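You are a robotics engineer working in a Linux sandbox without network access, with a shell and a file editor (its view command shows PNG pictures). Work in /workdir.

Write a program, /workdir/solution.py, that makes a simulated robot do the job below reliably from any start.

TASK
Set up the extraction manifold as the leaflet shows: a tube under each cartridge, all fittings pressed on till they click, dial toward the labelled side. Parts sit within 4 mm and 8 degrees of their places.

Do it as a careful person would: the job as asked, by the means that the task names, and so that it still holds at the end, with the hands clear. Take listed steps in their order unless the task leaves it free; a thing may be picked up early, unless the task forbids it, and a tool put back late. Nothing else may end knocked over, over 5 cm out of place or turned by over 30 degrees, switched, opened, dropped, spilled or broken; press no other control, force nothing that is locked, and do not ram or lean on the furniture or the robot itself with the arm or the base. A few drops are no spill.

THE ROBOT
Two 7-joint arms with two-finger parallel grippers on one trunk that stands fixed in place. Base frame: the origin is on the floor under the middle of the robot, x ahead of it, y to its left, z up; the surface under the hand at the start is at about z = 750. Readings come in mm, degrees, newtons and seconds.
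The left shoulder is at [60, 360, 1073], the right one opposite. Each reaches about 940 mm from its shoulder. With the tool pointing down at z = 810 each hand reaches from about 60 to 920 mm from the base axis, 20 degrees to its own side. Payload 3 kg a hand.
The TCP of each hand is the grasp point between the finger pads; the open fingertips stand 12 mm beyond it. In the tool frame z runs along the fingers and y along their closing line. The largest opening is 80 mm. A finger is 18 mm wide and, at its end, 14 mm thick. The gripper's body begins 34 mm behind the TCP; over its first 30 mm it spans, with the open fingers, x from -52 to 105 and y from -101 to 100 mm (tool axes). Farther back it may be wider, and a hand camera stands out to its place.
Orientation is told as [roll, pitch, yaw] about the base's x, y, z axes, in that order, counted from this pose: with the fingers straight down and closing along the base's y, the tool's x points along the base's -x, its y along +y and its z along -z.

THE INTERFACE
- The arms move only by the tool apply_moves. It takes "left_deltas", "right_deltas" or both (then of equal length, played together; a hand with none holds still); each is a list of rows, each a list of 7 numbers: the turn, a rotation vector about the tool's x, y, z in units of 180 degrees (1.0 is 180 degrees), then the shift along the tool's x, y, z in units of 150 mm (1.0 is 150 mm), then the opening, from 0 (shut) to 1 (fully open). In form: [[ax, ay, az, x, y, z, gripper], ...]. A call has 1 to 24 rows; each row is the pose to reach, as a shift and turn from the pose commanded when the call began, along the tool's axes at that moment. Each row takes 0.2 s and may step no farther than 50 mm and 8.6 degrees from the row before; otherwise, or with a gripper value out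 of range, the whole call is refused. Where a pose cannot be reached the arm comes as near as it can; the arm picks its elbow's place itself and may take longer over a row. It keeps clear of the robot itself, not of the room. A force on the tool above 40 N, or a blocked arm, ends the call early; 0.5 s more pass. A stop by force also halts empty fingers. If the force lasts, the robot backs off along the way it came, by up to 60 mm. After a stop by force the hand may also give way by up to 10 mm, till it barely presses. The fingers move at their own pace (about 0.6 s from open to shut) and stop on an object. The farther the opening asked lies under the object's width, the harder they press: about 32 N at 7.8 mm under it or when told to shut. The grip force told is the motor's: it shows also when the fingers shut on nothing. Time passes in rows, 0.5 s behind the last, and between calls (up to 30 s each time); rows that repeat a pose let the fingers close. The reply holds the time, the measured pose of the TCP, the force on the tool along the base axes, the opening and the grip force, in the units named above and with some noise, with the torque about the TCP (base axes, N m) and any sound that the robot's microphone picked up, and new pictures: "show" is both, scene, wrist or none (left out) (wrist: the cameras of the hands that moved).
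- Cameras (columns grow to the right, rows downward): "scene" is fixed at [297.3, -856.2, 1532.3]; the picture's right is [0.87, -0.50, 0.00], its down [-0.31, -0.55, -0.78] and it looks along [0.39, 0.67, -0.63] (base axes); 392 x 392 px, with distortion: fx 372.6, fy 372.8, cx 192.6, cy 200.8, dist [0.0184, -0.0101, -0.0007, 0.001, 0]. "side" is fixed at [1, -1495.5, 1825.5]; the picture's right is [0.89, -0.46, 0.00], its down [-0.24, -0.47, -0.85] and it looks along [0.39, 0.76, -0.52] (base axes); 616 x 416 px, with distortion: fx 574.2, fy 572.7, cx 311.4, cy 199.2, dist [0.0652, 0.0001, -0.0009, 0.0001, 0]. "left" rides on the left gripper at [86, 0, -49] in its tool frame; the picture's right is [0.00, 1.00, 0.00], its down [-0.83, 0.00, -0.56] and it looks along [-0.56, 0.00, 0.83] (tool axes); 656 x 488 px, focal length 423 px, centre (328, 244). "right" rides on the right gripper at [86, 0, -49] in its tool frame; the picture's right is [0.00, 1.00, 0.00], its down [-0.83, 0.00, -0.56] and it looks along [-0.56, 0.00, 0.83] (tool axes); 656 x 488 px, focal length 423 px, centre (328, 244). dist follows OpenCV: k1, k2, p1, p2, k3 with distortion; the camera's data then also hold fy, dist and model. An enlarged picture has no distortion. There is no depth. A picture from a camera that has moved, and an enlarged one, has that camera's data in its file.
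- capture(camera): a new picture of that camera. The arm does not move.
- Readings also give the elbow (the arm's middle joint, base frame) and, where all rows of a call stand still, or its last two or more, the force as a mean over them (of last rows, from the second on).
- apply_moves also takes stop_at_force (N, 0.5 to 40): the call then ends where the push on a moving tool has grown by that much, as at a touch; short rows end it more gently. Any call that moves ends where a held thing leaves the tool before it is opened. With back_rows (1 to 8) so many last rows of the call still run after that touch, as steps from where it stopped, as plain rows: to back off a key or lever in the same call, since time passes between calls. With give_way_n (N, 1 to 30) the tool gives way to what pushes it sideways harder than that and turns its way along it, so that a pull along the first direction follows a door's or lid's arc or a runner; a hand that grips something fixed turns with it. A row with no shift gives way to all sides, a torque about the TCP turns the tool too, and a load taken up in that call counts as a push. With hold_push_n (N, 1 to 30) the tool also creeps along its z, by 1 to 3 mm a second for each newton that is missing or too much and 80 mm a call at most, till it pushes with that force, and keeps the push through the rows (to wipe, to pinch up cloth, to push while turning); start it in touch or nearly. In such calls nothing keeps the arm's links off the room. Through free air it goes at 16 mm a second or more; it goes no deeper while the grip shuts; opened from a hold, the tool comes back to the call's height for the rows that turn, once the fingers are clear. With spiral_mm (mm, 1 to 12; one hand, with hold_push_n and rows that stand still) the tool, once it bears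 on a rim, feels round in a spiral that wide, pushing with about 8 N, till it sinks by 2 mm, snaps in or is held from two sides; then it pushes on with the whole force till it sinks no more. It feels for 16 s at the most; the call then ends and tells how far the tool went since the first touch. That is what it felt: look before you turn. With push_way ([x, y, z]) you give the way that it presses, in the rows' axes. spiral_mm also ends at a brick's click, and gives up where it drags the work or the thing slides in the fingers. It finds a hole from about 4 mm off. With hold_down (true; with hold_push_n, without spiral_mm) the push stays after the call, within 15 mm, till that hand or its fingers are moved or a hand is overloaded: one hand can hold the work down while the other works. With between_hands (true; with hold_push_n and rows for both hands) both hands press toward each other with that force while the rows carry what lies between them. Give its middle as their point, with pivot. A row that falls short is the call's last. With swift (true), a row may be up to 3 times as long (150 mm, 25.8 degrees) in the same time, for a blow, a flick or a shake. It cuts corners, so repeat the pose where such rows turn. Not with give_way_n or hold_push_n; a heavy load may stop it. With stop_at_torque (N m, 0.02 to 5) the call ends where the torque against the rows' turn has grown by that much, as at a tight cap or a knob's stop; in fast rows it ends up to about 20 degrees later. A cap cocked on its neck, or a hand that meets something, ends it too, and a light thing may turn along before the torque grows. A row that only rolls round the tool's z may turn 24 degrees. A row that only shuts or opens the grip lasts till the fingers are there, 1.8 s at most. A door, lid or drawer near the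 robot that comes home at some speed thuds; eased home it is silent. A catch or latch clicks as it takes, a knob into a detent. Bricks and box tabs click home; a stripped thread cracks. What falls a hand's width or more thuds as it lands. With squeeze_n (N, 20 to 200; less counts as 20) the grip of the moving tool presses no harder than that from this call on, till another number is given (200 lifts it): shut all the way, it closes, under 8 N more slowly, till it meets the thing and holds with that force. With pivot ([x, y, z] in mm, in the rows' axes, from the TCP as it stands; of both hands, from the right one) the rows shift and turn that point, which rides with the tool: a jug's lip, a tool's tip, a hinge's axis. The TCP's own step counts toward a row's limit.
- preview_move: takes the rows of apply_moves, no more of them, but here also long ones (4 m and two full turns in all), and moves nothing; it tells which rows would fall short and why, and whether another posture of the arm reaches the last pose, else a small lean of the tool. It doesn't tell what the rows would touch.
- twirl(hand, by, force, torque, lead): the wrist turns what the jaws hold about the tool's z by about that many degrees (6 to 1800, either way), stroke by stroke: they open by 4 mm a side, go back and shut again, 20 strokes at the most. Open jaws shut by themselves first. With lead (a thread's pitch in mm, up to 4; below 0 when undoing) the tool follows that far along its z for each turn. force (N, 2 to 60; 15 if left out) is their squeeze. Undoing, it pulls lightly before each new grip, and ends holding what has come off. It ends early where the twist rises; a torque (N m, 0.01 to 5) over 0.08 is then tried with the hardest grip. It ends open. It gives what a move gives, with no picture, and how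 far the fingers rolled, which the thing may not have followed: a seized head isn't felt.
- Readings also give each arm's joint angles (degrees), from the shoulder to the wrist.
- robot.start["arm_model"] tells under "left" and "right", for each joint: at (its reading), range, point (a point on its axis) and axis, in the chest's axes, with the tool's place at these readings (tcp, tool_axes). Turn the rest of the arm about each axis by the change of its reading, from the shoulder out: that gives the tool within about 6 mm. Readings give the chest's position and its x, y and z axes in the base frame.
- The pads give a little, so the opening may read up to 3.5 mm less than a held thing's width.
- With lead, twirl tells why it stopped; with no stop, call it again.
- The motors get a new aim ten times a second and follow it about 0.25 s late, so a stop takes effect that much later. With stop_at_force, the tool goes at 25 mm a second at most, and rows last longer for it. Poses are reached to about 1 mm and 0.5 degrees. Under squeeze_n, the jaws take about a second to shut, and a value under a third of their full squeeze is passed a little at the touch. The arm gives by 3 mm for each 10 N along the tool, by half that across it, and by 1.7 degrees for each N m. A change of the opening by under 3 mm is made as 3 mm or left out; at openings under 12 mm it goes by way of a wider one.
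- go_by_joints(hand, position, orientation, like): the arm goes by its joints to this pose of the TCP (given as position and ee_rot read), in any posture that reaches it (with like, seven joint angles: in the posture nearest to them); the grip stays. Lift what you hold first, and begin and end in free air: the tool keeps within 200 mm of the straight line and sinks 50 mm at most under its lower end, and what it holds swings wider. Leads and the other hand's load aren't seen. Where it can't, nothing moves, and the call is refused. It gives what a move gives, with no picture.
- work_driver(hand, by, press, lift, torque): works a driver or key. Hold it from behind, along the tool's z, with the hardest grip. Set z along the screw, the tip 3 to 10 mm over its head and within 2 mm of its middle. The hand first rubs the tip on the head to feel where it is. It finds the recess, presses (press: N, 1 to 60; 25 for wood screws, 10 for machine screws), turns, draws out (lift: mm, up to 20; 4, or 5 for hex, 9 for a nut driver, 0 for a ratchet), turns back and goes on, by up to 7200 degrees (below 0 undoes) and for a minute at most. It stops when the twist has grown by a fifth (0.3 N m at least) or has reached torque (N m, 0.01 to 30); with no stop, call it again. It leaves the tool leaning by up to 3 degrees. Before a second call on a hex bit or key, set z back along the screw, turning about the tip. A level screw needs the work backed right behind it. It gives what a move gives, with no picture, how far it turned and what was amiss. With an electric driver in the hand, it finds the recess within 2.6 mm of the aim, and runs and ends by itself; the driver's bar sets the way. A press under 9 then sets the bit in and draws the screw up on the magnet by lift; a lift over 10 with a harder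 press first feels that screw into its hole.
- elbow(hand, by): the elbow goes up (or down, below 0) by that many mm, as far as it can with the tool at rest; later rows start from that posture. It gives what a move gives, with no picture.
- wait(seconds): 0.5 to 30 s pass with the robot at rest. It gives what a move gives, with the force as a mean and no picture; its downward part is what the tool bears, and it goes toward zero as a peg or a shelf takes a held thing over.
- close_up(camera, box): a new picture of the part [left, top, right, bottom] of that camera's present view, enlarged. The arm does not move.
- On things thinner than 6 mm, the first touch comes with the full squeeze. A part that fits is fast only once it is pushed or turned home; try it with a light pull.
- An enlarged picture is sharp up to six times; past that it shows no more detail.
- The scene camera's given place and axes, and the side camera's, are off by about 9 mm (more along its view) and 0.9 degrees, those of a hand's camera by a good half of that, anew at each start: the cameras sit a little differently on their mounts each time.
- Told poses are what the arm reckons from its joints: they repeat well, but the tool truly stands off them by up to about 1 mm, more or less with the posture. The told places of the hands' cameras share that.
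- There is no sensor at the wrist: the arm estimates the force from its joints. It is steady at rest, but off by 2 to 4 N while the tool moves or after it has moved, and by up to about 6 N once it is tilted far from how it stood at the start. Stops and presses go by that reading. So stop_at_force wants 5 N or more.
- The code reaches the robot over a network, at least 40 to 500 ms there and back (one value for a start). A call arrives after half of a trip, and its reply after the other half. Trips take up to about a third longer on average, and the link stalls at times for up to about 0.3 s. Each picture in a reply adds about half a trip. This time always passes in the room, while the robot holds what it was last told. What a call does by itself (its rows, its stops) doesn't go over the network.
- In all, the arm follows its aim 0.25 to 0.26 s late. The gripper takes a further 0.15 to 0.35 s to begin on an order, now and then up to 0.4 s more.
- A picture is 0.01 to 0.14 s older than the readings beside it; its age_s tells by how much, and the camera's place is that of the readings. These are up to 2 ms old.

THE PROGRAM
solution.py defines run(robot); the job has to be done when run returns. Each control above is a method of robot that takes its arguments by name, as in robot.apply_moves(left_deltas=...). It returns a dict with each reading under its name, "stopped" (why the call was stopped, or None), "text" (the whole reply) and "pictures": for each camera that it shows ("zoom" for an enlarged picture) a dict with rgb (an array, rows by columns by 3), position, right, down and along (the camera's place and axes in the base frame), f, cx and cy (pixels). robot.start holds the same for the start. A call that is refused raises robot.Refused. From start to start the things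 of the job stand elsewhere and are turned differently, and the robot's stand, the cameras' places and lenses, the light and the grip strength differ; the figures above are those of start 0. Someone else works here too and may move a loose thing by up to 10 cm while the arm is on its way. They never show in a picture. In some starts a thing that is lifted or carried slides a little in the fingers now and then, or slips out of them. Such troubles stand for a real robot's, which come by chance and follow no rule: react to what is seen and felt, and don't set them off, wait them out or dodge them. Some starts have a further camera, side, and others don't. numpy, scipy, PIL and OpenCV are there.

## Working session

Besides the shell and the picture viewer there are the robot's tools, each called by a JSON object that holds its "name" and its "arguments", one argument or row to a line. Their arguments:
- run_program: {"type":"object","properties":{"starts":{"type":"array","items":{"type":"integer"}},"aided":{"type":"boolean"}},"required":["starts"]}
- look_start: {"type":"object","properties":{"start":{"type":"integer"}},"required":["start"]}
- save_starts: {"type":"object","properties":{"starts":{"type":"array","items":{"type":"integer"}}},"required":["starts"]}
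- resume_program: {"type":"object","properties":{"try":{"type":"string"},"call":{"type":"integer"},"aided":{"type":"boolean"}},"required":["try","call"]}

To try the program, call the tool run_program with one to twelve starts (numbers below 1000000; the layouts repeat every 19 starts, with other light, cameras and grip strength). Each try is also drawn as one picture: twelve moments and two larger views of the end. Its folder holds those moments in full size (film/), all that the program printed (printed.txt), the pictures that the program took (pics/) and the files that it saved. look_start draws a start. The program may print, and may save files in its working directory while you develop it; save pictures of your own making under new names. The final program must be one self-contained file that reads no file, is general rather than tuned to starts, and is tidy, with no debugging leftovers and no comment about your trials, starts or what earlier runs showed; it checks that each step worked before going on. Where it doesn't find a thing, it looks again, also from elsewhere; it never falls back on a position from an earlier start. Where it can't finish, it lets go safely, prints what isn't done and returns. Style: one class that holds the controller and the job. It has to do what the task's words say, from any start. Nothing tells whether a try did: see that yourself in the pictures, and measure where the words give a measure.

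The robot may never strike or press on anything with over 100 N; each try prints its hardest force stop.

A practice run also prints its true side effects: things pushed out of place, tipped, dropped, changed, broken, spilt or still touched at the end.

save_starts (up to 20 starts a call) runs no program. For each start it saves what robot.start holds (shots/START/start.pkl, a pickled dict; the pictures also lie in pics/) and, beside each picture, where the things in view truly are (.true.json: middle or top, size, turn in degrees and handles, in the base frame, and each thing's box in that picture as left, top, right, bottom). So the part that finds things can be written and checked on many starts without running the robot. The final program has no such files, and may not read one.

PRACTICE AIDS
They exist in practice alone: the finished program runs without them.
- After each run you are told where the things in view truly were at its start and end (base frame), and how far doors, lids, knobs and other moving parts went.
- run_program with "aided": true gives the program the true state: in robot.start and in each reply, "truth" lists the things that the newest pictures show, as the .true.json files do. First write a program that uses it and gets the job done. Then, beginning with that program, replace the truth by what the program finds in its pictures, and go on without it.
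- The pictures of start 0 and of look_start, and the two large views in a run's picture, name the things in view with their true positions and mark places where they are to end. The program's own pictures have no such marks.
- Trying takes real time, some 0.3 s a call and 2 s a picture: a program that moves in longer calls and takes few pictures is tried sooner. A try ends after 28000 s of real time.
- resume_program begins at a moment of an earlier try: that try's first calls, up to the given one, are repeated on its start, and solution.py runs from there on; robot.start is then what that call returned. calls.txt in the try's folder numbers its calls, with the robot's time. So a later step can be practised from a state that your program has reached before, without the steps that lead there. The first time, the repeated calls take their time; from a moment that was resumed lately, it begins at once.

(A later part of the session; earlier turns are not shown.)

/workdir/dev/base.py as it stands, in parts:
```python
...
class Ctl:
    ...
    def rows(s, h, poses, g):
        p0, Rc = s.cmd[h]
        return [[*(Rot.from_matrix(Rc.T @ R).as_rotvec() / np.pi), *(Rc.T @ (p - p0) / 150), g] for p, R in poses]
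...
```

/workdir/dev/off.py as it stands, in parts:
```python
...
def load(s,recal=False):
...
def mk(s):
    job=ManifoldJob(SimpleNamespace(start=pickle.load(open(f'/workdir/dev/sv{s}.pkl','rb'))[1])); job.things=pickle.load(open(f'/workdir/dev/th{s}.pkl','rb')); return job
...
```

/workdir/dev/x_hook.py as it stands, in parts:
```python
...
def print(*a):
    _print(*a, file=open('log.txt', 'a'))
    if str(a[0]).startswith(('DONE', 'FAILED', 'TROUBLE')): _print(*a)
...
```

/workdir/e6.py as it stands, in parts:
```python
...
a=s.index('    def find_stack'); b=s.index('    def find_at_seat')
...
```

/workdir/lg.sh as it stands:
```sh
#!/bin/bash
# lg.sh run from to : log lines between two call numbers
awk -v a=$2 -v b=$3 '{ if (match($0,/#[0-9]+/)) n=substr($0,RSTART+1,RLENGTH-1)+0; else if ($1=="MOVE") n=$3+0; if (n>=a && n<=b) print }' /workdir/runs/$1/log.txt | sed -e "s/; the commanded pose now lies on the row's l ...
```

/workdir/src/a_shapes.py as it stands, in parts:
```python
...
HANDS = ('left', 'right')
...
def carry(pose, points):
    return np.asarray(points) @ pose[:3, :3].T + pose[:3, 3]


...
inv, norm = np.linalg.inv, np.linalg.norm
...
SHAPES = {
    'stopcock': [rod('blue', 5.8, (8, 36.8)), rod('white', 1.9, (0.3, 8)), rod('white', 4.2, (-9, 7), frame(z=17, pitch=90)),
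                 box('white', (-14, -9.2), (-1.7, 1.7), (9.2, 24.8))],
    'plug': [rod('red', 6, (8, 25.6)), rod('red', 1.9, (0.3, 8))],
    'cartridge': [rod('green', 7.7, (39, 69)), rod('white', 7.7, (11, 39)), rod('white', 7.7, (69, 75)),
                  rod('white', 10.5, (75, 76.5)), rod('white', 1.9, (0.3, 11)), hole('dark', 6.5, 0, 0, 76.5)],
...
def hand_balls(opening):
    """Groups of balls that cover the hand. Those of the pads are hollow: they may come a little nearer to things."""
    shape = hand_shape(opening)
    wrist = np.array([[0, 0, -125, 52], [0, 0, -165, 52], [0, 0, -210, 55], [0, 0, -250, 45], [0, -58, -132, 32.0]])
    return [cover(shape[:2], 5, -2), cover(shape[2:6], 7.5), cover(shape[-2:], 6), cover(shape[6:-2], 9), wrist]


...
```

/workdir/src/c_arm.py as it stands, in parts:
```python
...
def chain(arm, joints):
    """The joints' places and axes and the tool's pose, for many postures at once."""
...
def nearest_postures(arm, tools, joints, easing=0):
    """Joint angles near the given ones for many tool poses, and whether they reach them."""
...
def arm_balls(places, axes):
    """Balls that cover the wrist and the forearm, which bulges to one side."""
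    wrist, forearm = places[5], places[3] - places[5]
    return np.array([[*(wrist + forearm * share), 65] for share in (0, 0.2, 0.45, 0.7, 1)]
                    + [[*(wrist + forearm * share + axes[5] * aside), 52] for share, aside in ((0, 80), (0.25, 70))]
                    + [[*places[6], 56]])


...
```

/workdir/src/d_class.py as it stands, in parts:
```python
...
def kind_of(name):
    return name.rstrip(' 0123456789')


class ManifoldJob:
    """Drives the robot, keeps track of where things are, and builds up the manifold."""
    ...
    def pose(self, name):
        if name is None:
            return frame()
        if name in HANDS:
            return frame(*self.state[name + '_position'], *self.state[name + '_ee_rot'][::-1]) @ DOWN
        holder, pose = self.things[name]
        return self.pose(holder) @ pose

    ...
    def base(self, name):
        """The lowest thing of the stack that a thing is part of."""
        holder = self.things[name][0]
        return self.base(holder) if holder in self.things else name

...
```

View /workdir/runs/025_start137/film.png

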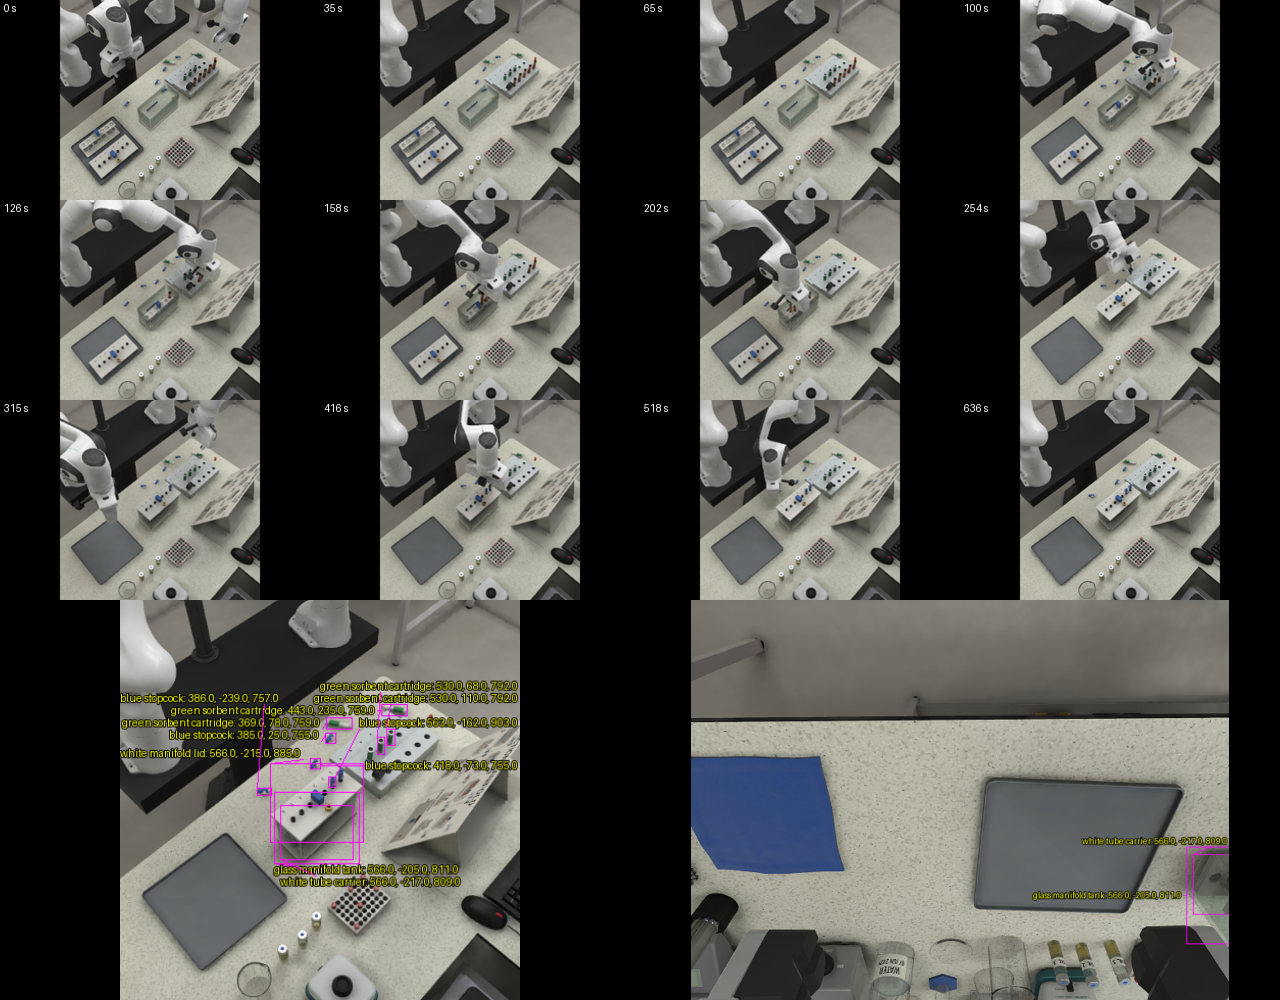

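```bash
cd /workdir; export OMP_NUM_THREADS=1; cat > m9.py <<'P'
exec(open('/workdir/dev/off.py').read())
# slips: where the hand was, where the thing was found
for d in sorted(glob.glob('runs/01[5-9]_*')+glob.glob('runs/02[0-5]_*')):
    if not os.path.exists(d+'/log.txt'): continue
    L=open(d+'/log.txt').read().split('\n'); mv=None
    S=sorted(glob.glob(d+'/state*.pkl'))
    for i,l in enumerate(L):
        if l.startswith('MOVE'): mv=l; t0=None; rows=[]
        m=re.match(r'   #(\d+) t(\d+) (.) (\w+) n(\d+) (.*)p\[([^\]]*)\].* o([\d.]+) g(\d+) (.*)',l)
        if not m or not mv: continue
        if t0 is None and int(m[9])>15 and m[5]=='1' and float(m[8])>3: t0=int(m[2]); p0=np.array(m[7].split(),float); rows=[]; continue
        if t0 is not None: rows.append(m[4][:2]+m[5])
        if 'left the tool' in l:
            call=int(m[1]); p=np.array(m[7].split(),float); name=re.search(r': (\w+( \d)?) (left|right)',mv)[1]
            before=[f for f in S if int(f[-8:-4])<=call][-1]; after=[f for f in S if int(f[-8:-4])>call]
            def P(f):
                st=pickle.load(open(f,'rb'))[1]; job=ManifoldJob.__new__(ManifoldJob); vars(job).update(st)
                return job,{n:(job.pose(n)@SHAPES[kind_of(n)][0][2])[:3,3] for n in job.things if job.base(n) and job.things[job.base(n)][0] not in HANDS}
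            jb,B=P(before); end='?'
            if after:
                ja,A=P(after[0]); new=[a for n,a in A.items() if kind_of(n)==kind_of(name) and all(norm(a-b)>12 for k,b in B.items() if k!=name and kind_of(k)==kind_of(name))]
                end=' '.join('d%s=%.0f z%.0f'%(np.round(a-p)[:2],norm((a-p)[:2]),a[2]-750) for a in new) or 'LOST'
            r=carry(inv(jb.pose('rack')),p)
            row=re.search(r'row (\d+)',l)
            print(d[5:],name[:5],'dt%d'%(int(m[2])-(t0 or 0)),*rows,'row',row and row[1],'from',np.round(p0-p),'at rack',np.round(r),end)
P
python m9.py 2>&1 | cut -c1-200
```

```text
017_start0 stopc dt6 ap23 row 23 from [ -79.  212. -153.] at rack [  81. -213.  197.] LOST
017_start10 carri dt2 ap14 row 5 from [   1.   -0. -137.] at rack [  22. -501.  230.] d[-0.  1.]=1 z87
017_start4 stopc dt4 ap3 go0 row None from [ -13. -262.  -67.] at rack [-68. 207. 103.] ?
019_start102 gauge dt2 ap15 row 6 from [   1.    0. -167.] at rack [139.   1. 246.] d[  76. -126.]=147 z9
019_start107 stopc dt7 ap24 ap10 row 6 from [ 103.   50. -110.] at rack [ -86. -213.  125.] d[  5. -85.]=85 z6
019_start114 tube  dt1 ap10 row 5 from [  -0.    2. -116.] at rack [134. 125. 211.] d[1. 2.]=2 z47
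022_start111 carri dt1 ap15 row 5 from [  -0.    0. -127.] at rack [  14. -512.  221.] d[ 0. -2.]=2 z87
022_start113 gauge dt2 ap11 row 6 from [  0.  -2. -45.] at rack [134.   4. 124.] LOST
022_start113 stopc dt4 ap9 go0 row None from [  -4.    8. -296.] at rack [-77.  24. 312.] LOST
022_start122 stopc dt3 ap9 row 9 from [  -0.    1. -310.] at rack [-52. 275. 326.] d[-43.  47.]=63 z6
024_start124 plug  dt4 ap16 ap4 row 1 from [164. 248. -16.] at rack [-79.  45.  29.] d[-1.  0.]=1 z6
024_start128 tube  dt2 ap13 row 4 from [ -0.  -1. -93.] at rack [134.  42. 193.] d[ 0. -0.]=0 z48
024_start130 stopc dt5 ap8 go0 row None from [  14. -206. -273.] at rack [-13.  -9. 288.] d[ 31. 188.]=191 z20
024_start132 stopc dt8 ap9 go0 ap6 row 5 from [ -85.  284. -102.] at rack [ -7.   6. 117.] d[ 7. -6.]=9 z28
025_start140 stopc dt5 ap24 row 22 from [  80. -139. -103.] at rack [-79. -61. 118.] LOST
025_start141 stopc dt8 ap22 ap2 ap24 row 6 from [ -91.  247. -133.] at rack [  94. -247.  176.] d[-25.  11.]=27 z138
025_start141 plug  dt5 ap9 go0 row None from [ -10.  -52. -283.] at rack [ -98. -191.  298.] LOST
025_start146 stopc dt3 ap14 row 11 from [ 13.  29. -35.] at rack [-91. -92.  48.] d[12.  3.]=13 z5
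```

```bash
cd /workdir; export OMP_NUM_THREADS=1; W=170 ./lg.sh 025_start137 262 390 | grep -B4 "TROUBLE" | cut -c1-170; cat > m10.py <<'P'
exec(open('/workdir/dev/off.py').read())
job=mk(4)
for hand,j,z in (('left',[78.3,28.7,-2.1,82.6,-41.,99.,-53.3],1023.7),('left',[78.5,29.4,-2.7,81.3,-40.2,99.7,-53.],1033.6),('right',[63.5,10.2,11.3,107.,-62.6,52.8,-83.],1004.8),('right',[62.9,7.4,12.6,100.9,-56.3,57.9,-92.1],973.4)):
    arm=job.arms[hand]; j=np.array([j]); t=chain(arm,j)[2][0]; t[2,3]=z
    j,ok=nearest_postures(arm,t[None],j); pl,ax,_=chain(arm,j)
    other=job.arms['right' if hand=='left' else 'left']; sh=carry(other.chest,other.point[0]); print(hand,ok,sh,carry(other.chest,other.point[1]),t[:3,3])
    B=np.vstack([arm_balls(pl[0],ax[0])]+[np.c_[carry(t,b[:,:3]),b[:,3]] for b in hand_balls(22)])
    for name,c in (('base',sh[:2]),('mid',np.zeros(2))):
        dd=norm(B[:,:2]-c,axis=1)-B[:,3]; k=dd.argmin(); print('  ',name,k,'%.0f'%dd[k],B[k])
    print('   elbow',pl[0,3])
P
python m10.py
```

```text
 joints [ 77.3 34. -6.1 72.9 -28.1 94.6 -61.5] asked [ 77. 33.9 -5.7 72.9 -28.3 94.5 -61.5]
 #273 t442 l go_by n0 p[ 354.6 -227.8 1063. ] F[-1.9 0.9 4.3] o21.5 g0 {'T': [-0.3, 0.0, -0.23]}
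 refused go_by_joints it found no way there; nothing moved [ 82.1 39.7 -7.1 65.4 -38.1 103.6 -57.7]
 refused go_by_joints it found no way there; nothing moved [ 79.7 36.8 -6.6 69.2 -33.1 99.1 -59.6]
TROUBLE step 9 call 273 the left arm was stopped on its way: it found no way there; nothing moved
--
 refused go_by_joints it found no way there; nothing moved [ 82. 40.7 -7.3 63.8 -37.8 104.5 -57.7]
 joints [ 76. 36.3 -5.7 69.5 -33.9 99.8 -36.6] asked [ 76.7 36.4 -6.7 69.3 -33.2 99.6 -37.1]
 #294 t479 l go_by n0 p[ 381.2 -213.2 1073.4] F[-0.8 0.1 2.6] o21.8 g0 
 refused go_by_joints it found no way there; nothing moved [ 82. 40.7 -7.3 63.8 -37.8 104.5 -57.7]
TROUBLE step 9 call 294 the left arm was stopped on its way: it found no way there; nothing moved
--
 #324 t529 l n7 sw p[ 369.2 -154.8 1078.3] F[0.9 0.2 2.9] o22.5 g0 
 joints [ 74.3 9.9 2.6 111.6 -54.8 72.7 -63. ] asked [ 76.5 9.9 0.2 111.6 -54.6 72.4 -63.3]
 #325 t531 l go_by n0 p[ 328.6 -170.8 1077.7] F[1.3 0.9 2.1] o22.5 g0 
 #326 t532 l n7 sw p[ 328.6 -172.4 1015.7] F[0.8 0.5 3.3] o22.5 g0 
TROUBLE step 9 call 326 the left arm does not get there
--
 #345 t560 l n1 sw p[ 520.8 -27.3 1085.1] F[0. 0. 2.7] o22.2 g0 
 joints [ 74.1 10. 2.6 111.6 -54.9 72.4 -63.4] asked [ 76.3 9.9 0.3 111.7 -54.8 72.1 -63.4]
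 #346 t564 l go_by n0 p[ 329.8 -171.8 1078. ] F[0.3 1.3 3.3] o22.2 g0 
 #347 t566 l n7 sw p[ 330.1 -171.2 1012.6] F[0.1 1.3 2.2] o22.2 g0 
TROUBLE step 9 call 347 the left arm does not get there
--
 refused go_by_joints it found no way there; nothing moved [ 84.1 47.6 -9.4 53.4 -36.5 106.7 -60.7]
 refused go_by_joints it found no way there; nothing moved [ 73.7 58.5 9. 52.9 -48.8 102.7 -51.8]
 refused go_by_joints it found no way there; nothing moved [ 68.4 64. 18.3 52.6 -55. 100.7 -47.3]
 refused go_by_joints it found no way there; nothing moved [ 65.8 66.7 22.9 52.5 -58. 99.7 -45. ]
TROUBLE step 9 call 384 the left arm was stopped on its way: it found no way there; nothing moved
left [ True] [  60.  -360.1 1072.9] [  60.  -360.1 1072.9] [ 340.26 -192.64 1023.7 ]
   base 1735 102 [ 204.44 -332.42 1180.27   45.  ]
   mid 3 77 [ 139.99   21.28 1269.67   65.  ]
   elbow [ 112.24  131.57 1300.44]
left [ True] [  60.  -360.1 1072.9] [  60.  -360.1 1072.9] [ 341.85 -193.47 1033.6 ]
   base 1735 106 [ 209.19 -335.23 1191.1    45.  ]
   mid 3 77 [ 140.59   20.1  1272.32   65.  ]
   elbow [ 112.1   131.04 1299.94]
right [ True] [  60.   359.9 1072.9] [  60.   359.9 1072.9] [ 334.37  255.55 1004.8 ]
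   base 1735 126 [ 144.36  211.29 1161.12   45.  ]
   mid 6 110 [ 160.15   25.48 1156.01   52.  ]
   elbow [ 125.89 -190.7  1344.26]
right [ True] [  60.   359.9 1072.9] [  60.   359.9 1072.9] [335.05 255.84 973.4 ]
   base 1735 126 [ 146.16  212.36 1131.29   45.  ]
   mid 3 113 [ 158.95  -80.31 1274.14   65.  ]
   elbow [ 132.79 -178.23 1334.24]
```

```bash
cd /workdir; export OMP_NUM_THREADS=1; cat > m11.py <<'P'
exec(open('/workdir/dev/off.py').read())
job=mk(4)
# all reached / refused postures in the logs: the wrist's distance from the other shoulder
R=[]
for d in sorted(glob.glob('runs/019_*')+glob.glob('runs/02[0-5]_*')):
    if not os.path.exists(d+'/log.txt'): continue
    L=open(d+'/log.txt').read().split('\n'); hand='r'
    for i,l in enumerate(L):
        m=re.match(r'   #\d+ t\d+ (.)',l)
        if m: hand=m[1]
        m=re.search(r'joints \[([^\]]*)\] asked',l); ok=1
        if m: h=re.match(r'   #\d+ t\d+ (.)',L[i+1])[1]
        else: m=re.search(r'refused go_by_joints.*\[([^\]]*)\]',l); ok=0; h=hand
        if not m: continue
        j=np.array([m[1].split()],float); arm=job.arms['left' if h=='l' else 'right']; pl,ax,t=chain(arm,j)
        sh=carry(arm.chest,arm.point[0]*[1,-1,1])
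        R.append((norm(pl[0,4:,:2]-sh[:2],axis=1).min(),ok,d[5:],h,np.round(pl[0,6]),np.round(t[0,:3,3]),j[0].round()))
R.sort(key=lambda r:r[0])
for r in R[:22]: print('%.0f'%r[0],*r[1:])
print('other refusals')
for r in R[22:]:
    if not r[1]: print('%.0f'%r[0],*r[1:])
print(len(R))
P
python m11.py | cut -c1-150 | head -70
```

```text
135 0 025_start137 l [ 279. -323. 1135.] [ 334. -268. 1072.] [ 84.  48.  -9.  53. -36. 107. -61.]
149 0 025_start137 l [ 288. -337.  998.] [ 344. -281.  937.] [ 74.  58.   9.  53. -49. 103. -52.]
159 0 025_start137 l [ 289. -295. 1141.] [ 343. -239. 1078.] [ 82.  40.  -7.  65. -38. 104. -58.]
159 0 025_start137 l [ 289. -295. 1141.] [ 343. -239. 1078.] [ 82.  40.  -7.  65. -38. 104. -58.]
159 0 025_start137 l [ 289. -295. 1141.] [ 343. -239. 1078.] [ 82.  40.  -7.  65. -38. 104. -58.]
159 0 025_start137 l [ 292. -296. 1141.] [ 345. -239. 1078.] [ 82.  41.  -7.  64. -38. 104. -58.]
159 0 025_start137 l [ 292. -296. 1141.] [ 345. -239. 1078.] [ 82.  41.  -7.  64. -38. 104. -58.]
159 0 025_start137 l [ 292. -296. 1141.] [ 345. -239. 1078.] [ 82.  41.  -7.  64. -38. 104. -58.]
159 0 025_start137 l [ 292. -296. 1141.] [ 345. -239. 1078.] [ 82.  41.  -7.  64. -38. 104. -58.]
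161 0 025_start137 l [ 291. -337.  939.] [ 345. -282.  875.] [ 68.  64.  18.  53. -55. 101. -47.]
167 0 025_start137 l [ 292. -336.  912.] [ 344. -281.  846.] [ 66.  67.  23.  52. -58. 100. -45.]
187 0 025_start137 l [ 303. -285. 1141.] [ 350. -233. 1069.] [ 80.  37.  -7.  69. -33.  99. -60.]
188 1 025_start137 l [ 286. -249. 1140.] [ 340. -193. 1077.] [ 78.  29.  -2.  83. -41.  99. -53.]
188 1 025_start137 l [ 289. -250. 1141.] [ 342. -193. 1078.] [ 78.  29.  -3.  81. -40. 100. -53.]
206 1 022_start118 l [ 269. -228. 1115.] [ 333. -185. 1053.] [ 78.  22.  -1.  97. -46.  87. -55.]
210 0 022_start119 r [ 340.  276. 1141.] [ 392.  218. 1078.] [ 78.  39.  -7.  67. -39. 101. -59.]
210 0 022_start119 r [ 340.  276. 1141.] [ 392.  218. 1078.] [ 78.  39.  -7.  67. -39. 101. -59.]
214 1 025_start138 r [ 358.  289. 1166.] [ 405.  227. 1103.] [ 76.  47.  -7.  50. -39. 111. -62.]
214 1 025_start137 l [ 315. -275. 1142.] [ 355. -228. 1063.] [ 77.  34.  -6.  73. -28.  95. -62.]
222 1 025_start137 l [ 338. -268. 1144.] [ 382. -213. 1073.] [ 76.  36.  -6.  70. -34. 100. -37.]
231 1 025_start142 l [ 356. -303. 1117.] [ 428. -273. 1054.] [ 76.  38.  -6.  75. -48.  78. -71.]
233 1 022_start110 r [ 258.  238. 1193.] [ 334.  256. 1130.] [ 67.  10.   7. 107. -62.  52. -84.]
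other refusals
239 0 022_start116 l [ 374. -278. 1138.] [ 436. -229. 1077.] [ 76.  38.  -8.  70. -44.  91. -66.]
239 0 022_start116 l [ 374. -278. 1138.] [ 436. -229. 1077.] [ 76.  38.  -8.  70. -44.  91. -66.]
239 0 022_start116 l [ 374. -278. 1138.] [ 436. -229. 1077.] [ 76.  38.  -8.  70. -44.  91. -66.]
239 0 022_start116 l [ 374. -278. 1138.] [ 436. -229. 1077.] [ 76.  38.  -8.  70. -44.  91. -66.]
251 0 022_start119 r [ 372.  355. 1127.] [ 444.  355. 1058.] [ 73.  44.  -6.  64. -45.  61. -92.]
251 0 022_start119 r [ 372.  355. 1127.] [ 444.  355. 1058.] [ 73.  44.  -6.  64. -45.  61. -92.]
251 0 022_start119 r [ 372.  355. 1127.] [ 444.  355. 1058.] [ 73.  44.  -6.  64. -45.  61. -92.]
251 0 022_start119 r [ 372.  355. 1127.] [ 444.  355. 1058.] [ 73.  44.  -6.  64. -45.  61. -92.]
252 0 022_start119 r [ 371.  354. 1128.] [ 444.  355. 1058.] [ 73.  44.  -6.  65. -45.  60. -92.]
252 0 022_start119 r [ 371.  354. 1128.] [ 444.  355. 1058.] [ 73.  44.  -6.  65. -45.  60. -92.]
252 0 022_start119 r [ 371.  354. 1128.] [ 444.  355. 1058.] [ 73.  44.  -6.  65. -45.  60. -92.]
252 0 022_start119 r [ 371.  354. 1128.] [ 444.  355. 1058.] [ 73.  44.  -6.  65. -45.  60. -92.]
256 0 022_start119 r [ 360.  257. 1143.] [ 399.  208. 1065.] [ 75.  34.  -8.  73. -29.  94. -19.]
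256 0 022_start119 r [ 360.  257. 1143.] [ 399.  208. 1065.] [ 75.  34.  -8.  73. -29.  94. -19.]
265 0 022_start110 r [ 378.  353. 1102.] [ 443.  355. 1026.] [ 71.  45.  -4.  66. -40.  58. -95.]
265 0 022_start110 r [ 378.  353. 1102.] [ 443.  355. 1026.] [ 71.  45.  -4.  66. -40.  58. -95.]
265 0 022_start110 r [ 378.  353. 1102.] [ 443.  355. 1026.] [ 71.  45.  -4.  66. -40.  58. -95.]
265 0 022_start110 r [ 378.  353. 1102.] [ 443.  355. 1026.] [ 71.  45.  -4.  66. -40.  58. -95.]
269 0 022_start112 l [ 409. -266. 1141.] [ 457. -204. 1078.] [ 73.  44.  -9.  58. -39. 102. -63.]
269 0 022_start112 l [ 409. -266. 1141.] [ 457. -204. 1078.] [ 73.  44.  -9.  58. -39. 102. -63.]
269 0 022_start112 l [ 409. -266. 1141.] [ 457. -204. 1078.] [ 73.  44.  -9.  58. -39. 102. -63.]
269 0 022_start112 l [ 409. -266. 1141.] [ 457. -204. 1078.] [ 73.  44.  -9.  58. -39. 102. -63.]
270 0 022_start112 l [ 408. -264. 1141.] [ 456. -204. 1078.] [ 73.  44.  -8.  60. -39. 102. -63.]
270 0 022_start112 l [ 408. -264. 1141.] [ 456. -204. 1078.] [ 73.  44.  -8.  60. -39. 102. -63.]
270 0 022_start112 l [ 408. -264. 1141.] [ 456. -204. 1078.] [ 73.  44.  -8.  60. -39. 102. -63.]
270 0 022_start112 l [ 408. -264. 1141.] [ 456. -204. 1078.] [ 73.  44.  -8.  60. -39. 102. -63.]
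359 0 022_start118 l [390. -12. 953.] [453. -15. 875.] [ 75.  31. -12. 122. 104. -29. -48.]
359 0 022_start118 l [390. -12. 953.] [453. -15. 875.] [ 75.  31. -12. 122. 104. -29. -48.]
360 0 022_start118 l [379.  -2. 978.] [442.  -5. 900.] [ 79.  27. -16. 125. 108. -29. -52.]
360 0 022_start118 l [379.  -2. 978.] [442.  -5. 900.] [ 79.  27. -16. 125. 108. -29. -52.]
361 0 022_start118 l [390. -14. 928.] [453. -16. 850.] [ 74.  35. -10. 122.  98. -29. -40.]
361 0 022_start118 l [390. -14. 928.] [453. -16. 850.] [ 74.  35. -10. 122.  98. -29. -40.]
367 0 022_start118 l [ 353.   23. 1002.] [417.  19. 925.] [ 88.  20. -23. 132. 109. -29. -52.]
367 0 022_start118 l [ 353.   23. 1002.] [417.  19. 925.] [ 88.  20. -23. 132. 109. -29. -52.]
380 0 022_start118 r [385. -17. 926.] [448. -21. 849.] [ 76.  33. -14. 128.  98. -29. -34.]
380 0 022_start118 r [385. -17. 926.] [448. -21. 849.] [ 76.  33. -14. 128.  98. -29. -34.]
390 0 022_start120 l [429.  -3. 953.] [492.  -7. 875.] [ 65.  32.  -6. 120.  98. -29. -48.]
390 0 022_start120 l [429.  -3. 953.] [492.  -7. 875.] [ 65.  32.  -6. 120.  98. -29. -48.]
391 0 024_start129 l [ 429. -121. 1114.] [ 469.  -70. 1037.] [ 59.  17.  -1. 103. -38.  78. -56.]
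392 0 022_start120 l [434.  -8. 928.] [497. -12. 850.] [ 63.  36.  -5. 118.  94. -29. -44.]
392 0 022_start120 l [434.  -8. 928.] [497. -12. 850.] [ 63.  36.  -5. 118.  94. -29. -44.]
421 0 024_start126 r [ 391.   71. 1153.] [ 453.   83. 1075.] [144.  33. -95. 133.  15.  21.  33.]
423 0 022_start120 l [ 460.  -64. 1146.] [ 505.  -22. 1068.] [123.  39. -84. 114.   1.  57.  84.]
434 0 022_start119 l [422.  75. 998.] [490.  90. 926.] [ 87.  28. -34. 128. 114. -28. -51.]
434 0 022_start119 l [422.  75. 998.] [490.  90. 926.] [ 87.  28. -34. 128. 114. -28. -51.]
440 0 022_start119 l [ 397.   96. 1001.] [460. 109. 925.] [ 86.  20. -31. 135. 111. -29. -48.]
440 0 022_start119 l [ 397.   96. 1001.] [460. 109. 925.] [ 86.  20. -31. 135. 111. -29. -48.]
```

```bash
cd /workdir; export OMP_NUM_THREADS=1; cat > m12.py <<'P'
exec(open('/workdir/dev/off.py').read())
R=[];T=[]
for d in sorted(glob.glob('runs/02[45]_*')):
    L=open(d+'/log.txt').read().split('\n'); tprev=0
    for i,l in enumerate(L):
        m=re.search(r'joints \[([^\]]*)\] asked \[([^\]]*)\]',l)
        if m and 'stopped' not in L[i+1]:
            a,b=[np.array(x.split(),float) for x in m.groups()]
            R.append((np.abs(a-b).max(),d[5:],re.search(r'#\d+',L[i+1])[0],a.round(),b.round(),'load' if int(re.search(r' g(\d+)',L[i+1])[1])>10 else ''))
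R.sort(key=lambda r:-r[0]); print(len(R),np.percentile([r[0] for r in R],[50,75,90,97,99]), sum(bool(r[-1]) for r in R))
for r in R[:12]: print('%.0f'%r[0],*r[1:])
P
python m12.py; grep -h refused runs/02[45]_*/log.txt | wc -l
```

```text
822 [ 1.3   2.4   4.2   8.07 12.47] 311
26 025_start145 #383 [  30.    1.  -24.  113.   41.   79. -113.] [   5.    1.    2.  113.   41.   79. -113.] load
23 025_start136 #62 [-30.  -1.  22. 127.   0.  54.  -9.] [ -7.  -1.  -1. 127.  -0.  54.  -9.] 
19 025_start142 #518 [ 41.   0.  20. 109. -49.  88. -67.] [ 60.   0.   0. 109. -49.  88. -67.] 
18 024_start126 #343 [  26.    2.  -16.  115.   42.   72. -111.] [   8.    2.    2.  115.   42.   72. -111.] load
16 025_start143 #557 [ -3.  -1.  17. 119.   0.  62. -24.] [ 14.  -1.   0. 119.  -0.  62. -24.] 
16 024_start130 #256 [ 49.  -2. -16. 119.  -1.  63.  34.] [ 33.  -2.   0. 119.  -0.  63.  34.] 
15 024_start135 #42 [  6.   0.  15. 126.  -3.  49.  24.] [ 21.   0.   0. 126.  -3.  49.  25.] 
13 024_start125 #276 [  43.    1.   -7.  115.    0.   64. -144.] [  30.    1.    6.  115.   -0.   64. -144.] 
13 024_start124 #533 [ 49.   3.  17. 116. -61.  56. -79.] [ 61.   3.   4. 116. -61.  55. -80.] 
12 025_start141 #433 [ -3.   2.  13. 125. -78.  30. -79.] [  9.   1.   1. 126. -77.  30. -79.] 
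12 025_start142 #498 [ 46.  -1.  13. 118. -53.  78. -64.] [ 58.  -1.   1. 118. -54.  79. -64.] 
11 025_start145 #58 [ 42.   1.  14. 129. -59.  55. -65.] [ 53.   2.   4. 129. -59.  55. -65.] 
56
```

```bash
cd /workdir && ls && wc -l src/*.py && cp -r src src_025 && cat dev/x_hook.py && cat mk.sh
```

```text
__pycache__
dev
e1.py
e2.py
e3.py
e4.py
e5.py
e6.py
e7.py
ed.py
lg.sh
ls_truth.py
m1.py
m10.py
m11.py
m12.py
m2.py
m3.py
m4.py
m5.py
m6.py
m7.py
m8.py
m9.py
m_side0.png
m_side1.png
mk.sh
mont.py
o1.txt
o2.txt
o3.txt
o4.txt
o5.txt
o6.txt
o7.txt
pics
runs
shots
solution.py
src
src_017
src_019
src_022
src_024
start0
sv.txt
sv2.txt
t1.py
t10.py
t11.py
t12.py
t13.py
t14.py
t15.py
t16.py
t17.py
t18.py
t19.py
t2.py
t20.py
t21.py
t22.py
t23.py
t24.py
t25.py
t3.py
t30.py
t31.py
t32.py
t33.py
t34.py
t4.py
t40.py
t41.py
t42.py
t43.py
t44.py
t5.py
t50.py
t51.py
t52.py
t53.py
t54.py
t55.py
t56.py
t57.py
t57o.py
t58.py
t59.py
t6.py
t60.py
t61.py
t62.py
t63.py
t64.py
t65.py
t66.py
t7.py
t70.py
t71.py
t72.py
t73.py
t74.py
t75.py
t76.py
t8.py
t80.py
t81.py
t82.py
t83.py
t84.py
t85.py
t86.py
t87.py
t88.py
t89.py
t9.py
t90.py
t91.py
t92.py
t93.py
t94.py
t95.py
t96.py
t97.py
t98.py
t99.py
truth_all.txt
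v.png
v0.png
v2.png
v3.png
v5.png
vv.py
  221 src/a_shapes.py
  300 src/b_vision.py
  168 src/c_arm.py
  248 src/d_class.py
  145 src/e_find.py
  212 src/f_plan.py
  319 src/g_work.py
 1613 total

# ================= development hook
import sys, pickle, base64, zlib, time, traceback
from PIL import Image
np.set_printoptions(suppress=True, precision=1, linewidth=200)
DEV = SimpleNamespace(calls=0, pics=0, job=None, move=0, quiet=False, skip=False, troubles=0, most=10, watch=0, truth='')
_print = print
def print(*a):
    _print(*a, file=open('log.txt', 'a'))
    if str(a[0]).startswith(('DONE', 'FAILED', 'TROUBLE')): _print(*a)
def _tl(T):
    y, p, r = Rotation.from_matrix((T @ DOWN)[:3, :3]).as_euler('ZYX', degrees=True)
    return '%.0f/%.0f' % (y, p) + ('r%.0f' % r if abs(r) > 3 else '')
class Spy:
    def __init__(self, robot):
        self.robot, self.start, self.Refused = robot, robot.start, robot.Refused
    def __getattr__(self, what):
        def call(**kw):
            try: r = getattr(self.robot, what)(**kw)
            except self.Refused as e:
                print('      refused', what, str(e)[:100], np.array(kw.get('like', 0))); raise
            DEV.calls += 1
            if what in ('capture', 'close_up', 'preview_move'): return r
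            hand = kw.get('hand') or ('left' if 'left_deltas' in kw else 'right')
            opts = {k: v for k, v in kw.items() if 'deltas' not in k and k not in ('hand', 'position', 'orientation', 'like')}
            extra = {k: v for k, v in r.items() if not k.startswith(('left', 'right', 'chest', 'stopped')) and k not in ('pictures', 'text', 'time_s', 'stopped', 'truth')}
            if DEV.watch and what == 'go_by_joints' or DEV.watch > 1:
                Image.fromarray(self.robot.close_up(camera='scene', box=[96, 96, 330, 330])['pictures']['zoom']['rgb']).save('w%03d.jpg' % DEV.calls)
            if what == 'go_by_joints': print('      joints', np.array(r[hand + '_joint angles']), 'asked', np.array(kw['like']))
            if abs(r[hand + '_ft_force'][2]) > 3.9: extra['T'] = r[hand + '_torque']
            print('   #%d t%.0f %s %s n%d %s p%s F%s o%.1f g%.0f %s %s' % (DEV.calls, r['time_s'], hand[0], what[:5], len(kw.get(hand + '_deltas', ())), opts or '', np.array(r[hand + '_position']),
                  np.array(r[hand + '_ft_force']), r[hand + '_opening'], r[hand + '_grip_force'], (r['stopped'] or '').replace('the force on the tool changed by as much as was asked', 'FORCE').replace('; the commanded pose is now the measured one', '')[:150], extra or ''))
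            if DEV.truth:
                t = self.robot.capture(camera='scene')['truth']
                print('      truth', [(e['name'][-9:], *np.round(e['centre'], 1).tolist()) for e in (t['things'] if isinstance(t, dict) else t) if DEV.truth in e['name']])
            if 'hold_push_n' in kw or 'click' in r['text'] or 'thud' in r['text']: print('TEXT', repr([l for l in r['text'].split('\n') if not l.startswith(('left', 'right', 'chest', 'time_s'))]))
            return r
        return call
_fit = fit
def fit(kind, pose, views, others, slack, reaches=(4, 2, 1.2, 1.2), axes=None):
    p, sc = _fit(kind, pose, views, others, slack, reaches, axes)
    record(kind, pose, p, sc, views, others, slack, reaches, axes)
    return p, sc
def record(kind, pose, p, sc, views, others, slack, reaches=(4, 2, 1.2, 1.2), axes=None):
    if hasattr(views[-1], 'fits') and not DEV.quiet:
        views = views[-1:]
        views[0].fits.append(dict(kind=kind, before=pose, pose=p, score=sc, others=others, slack=slack, reaches=reaches, axes=axes))
        print('  fit v%d %s %.2f d%s r%s' % (views[0].number, kind, sc, p[:3, 3] - pose[:3, 3], untwist(p @ inv(pose))[3:]))
        pickle.dump({k: v for k, v in vars(views[0]).items() if k not in ('image', 'rgb')}, open('v%03d.pkl' % views[0].number, 'wb'))
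_best_fit = best_fit
def best_fit(kind, poses, *how):
    DEV.quiet = True
    p, sc = _best_fit(kind, poses, *how)
    DEV.quiet = False
    record(kind, poses[0], p, sc, *how)
    return p, sc
def report(self, trouble):
    print('TROUBLE step %d call %d' % (len(self.placed), DEV.calls), str(trouble)[:110])
    DEV.troubles += 1
    if DEV.troubles > DEV.most: raise KeyboardInterrupt('too many')
ManifoldJob.report = report
_survey = ManifoldJob.survey
def survey(self):
    if DEV.skip: return
    _survey(self)
    print('  found', {k: sum(kind_of(n) == k for n in self.things) for k in [*NEEDED, *STANDING]})
ManifoldJob.survey = survey
_free = ManifoldJob.free_hand
def free_hand(self):
    if not DEV.skip: _free(self)
ManifoldJob.free_hand = free_hand
_overview = ManifoldJob.overview
def overview(self):
    views = _overview(self)
    if self.surveys:
        pickle.dump(({h: [SimpleNamespace(**{k: x for k, x in vars(v).items() if k != 'image'}) for v in views[h]] for h in HANDS},
                     {k: v for k, v in vars(self).items() if k not in ('robot', 'state')}, {k: v for k, v in self.state.items() if k != 'pictures'}), open('survey%04d.pkl' % DEV.calls, 'wb'))
    return views
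ManifoldJob.overview = overview
_look = ManifoldJob.look
def look(self, hand, points=None):
    v = _look(self, hand, points)
    if points is not None:
        v.fits, v.number, v.white, v.tool = [], DEV.calls, self.white[hand], self.pose(hand)
        Image.fromarray(v.rgb).save('v%03d.jpg' % v.number, quality=95, subsampling=0)
    return v
ManifoldJob.look = look
_plan = ManifoldJob.plan
def plan(self, step):
    DEV.skip = False
    st = {k: v for k, v in vars(self).items() if k not in ('robot', 'state')}
    pickle.dump((DEV.calls, st), open('state%04d.pkl' % DEV.calls, 'wb'))
    m = _plan(self, step)
    print('MOVE call %d t%.0f step %d: %s %s %s>%s to %s %s cost %.1f %s' % (DEV.calls, self.state['time_s'], len(self.placed), m.name, m.hand, _tl(self.pose(m.name) @ m.grip.take),
          _tl(self.pose(m.host) @ m.seat @ m.grip.held), m.host, m.seat[:3, 3], m.cost, m.way if m.way.any() else ''))
    return m
ManifoldJob.plan = plan
_inspect = ManifoldJob.inspect
def inspect(self):
    _inspect(self)
    name = self.placed[13 + DEV.calls % 5]
    print('  test push', name)
    self.push_down(self.pose(name) @ frame(z=76.5))
    _inspect(self)
ManifoldJob.inspect = inspect
def run(robot):
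    job = DEV.job = ManifoldJob(Spy(robot)) if not RESUME else ManifoldJob.__new__(ManifoldJob)
    try:
        if RESUME:
            DEV.calls, st = pickle.loads(zlib.decompress(base64.b64decode(RESUME)))
            vars(job).update(st, robot=Spy(robot), state=robot.start)
            DEV.skip = True
        job.build()
        job.finish()
        print('DONE' if len(job.placed) == len(STEPS) else 'FAILED gave up step %d' % len(job.placed), 't%.0f' % job.state['time_s'])
    except BaseException as e:
        print('FAILED step', len(job.placed), repr(e)[:200], '' if isinstance(e, KeyboardInterrupt) else traceback.format_exc().splitlines()[-6:-1])
#!/bin/bash
# mk.sh [state.pkl] : development build
cd /workdir; cat src/*.py dev/${HOOK:-x_hook.py} > solution.py
python - "$1" <<'P'
import sys,base64,zlib
f=sys.argv[1]
open('/workdir/solution.py','a').write('RESUME = %r\n'%(base64.b64encode(zlib.compress(open(f,'rb').read())).decode() if f else ''))
P
python -m py_compile solution.py
```

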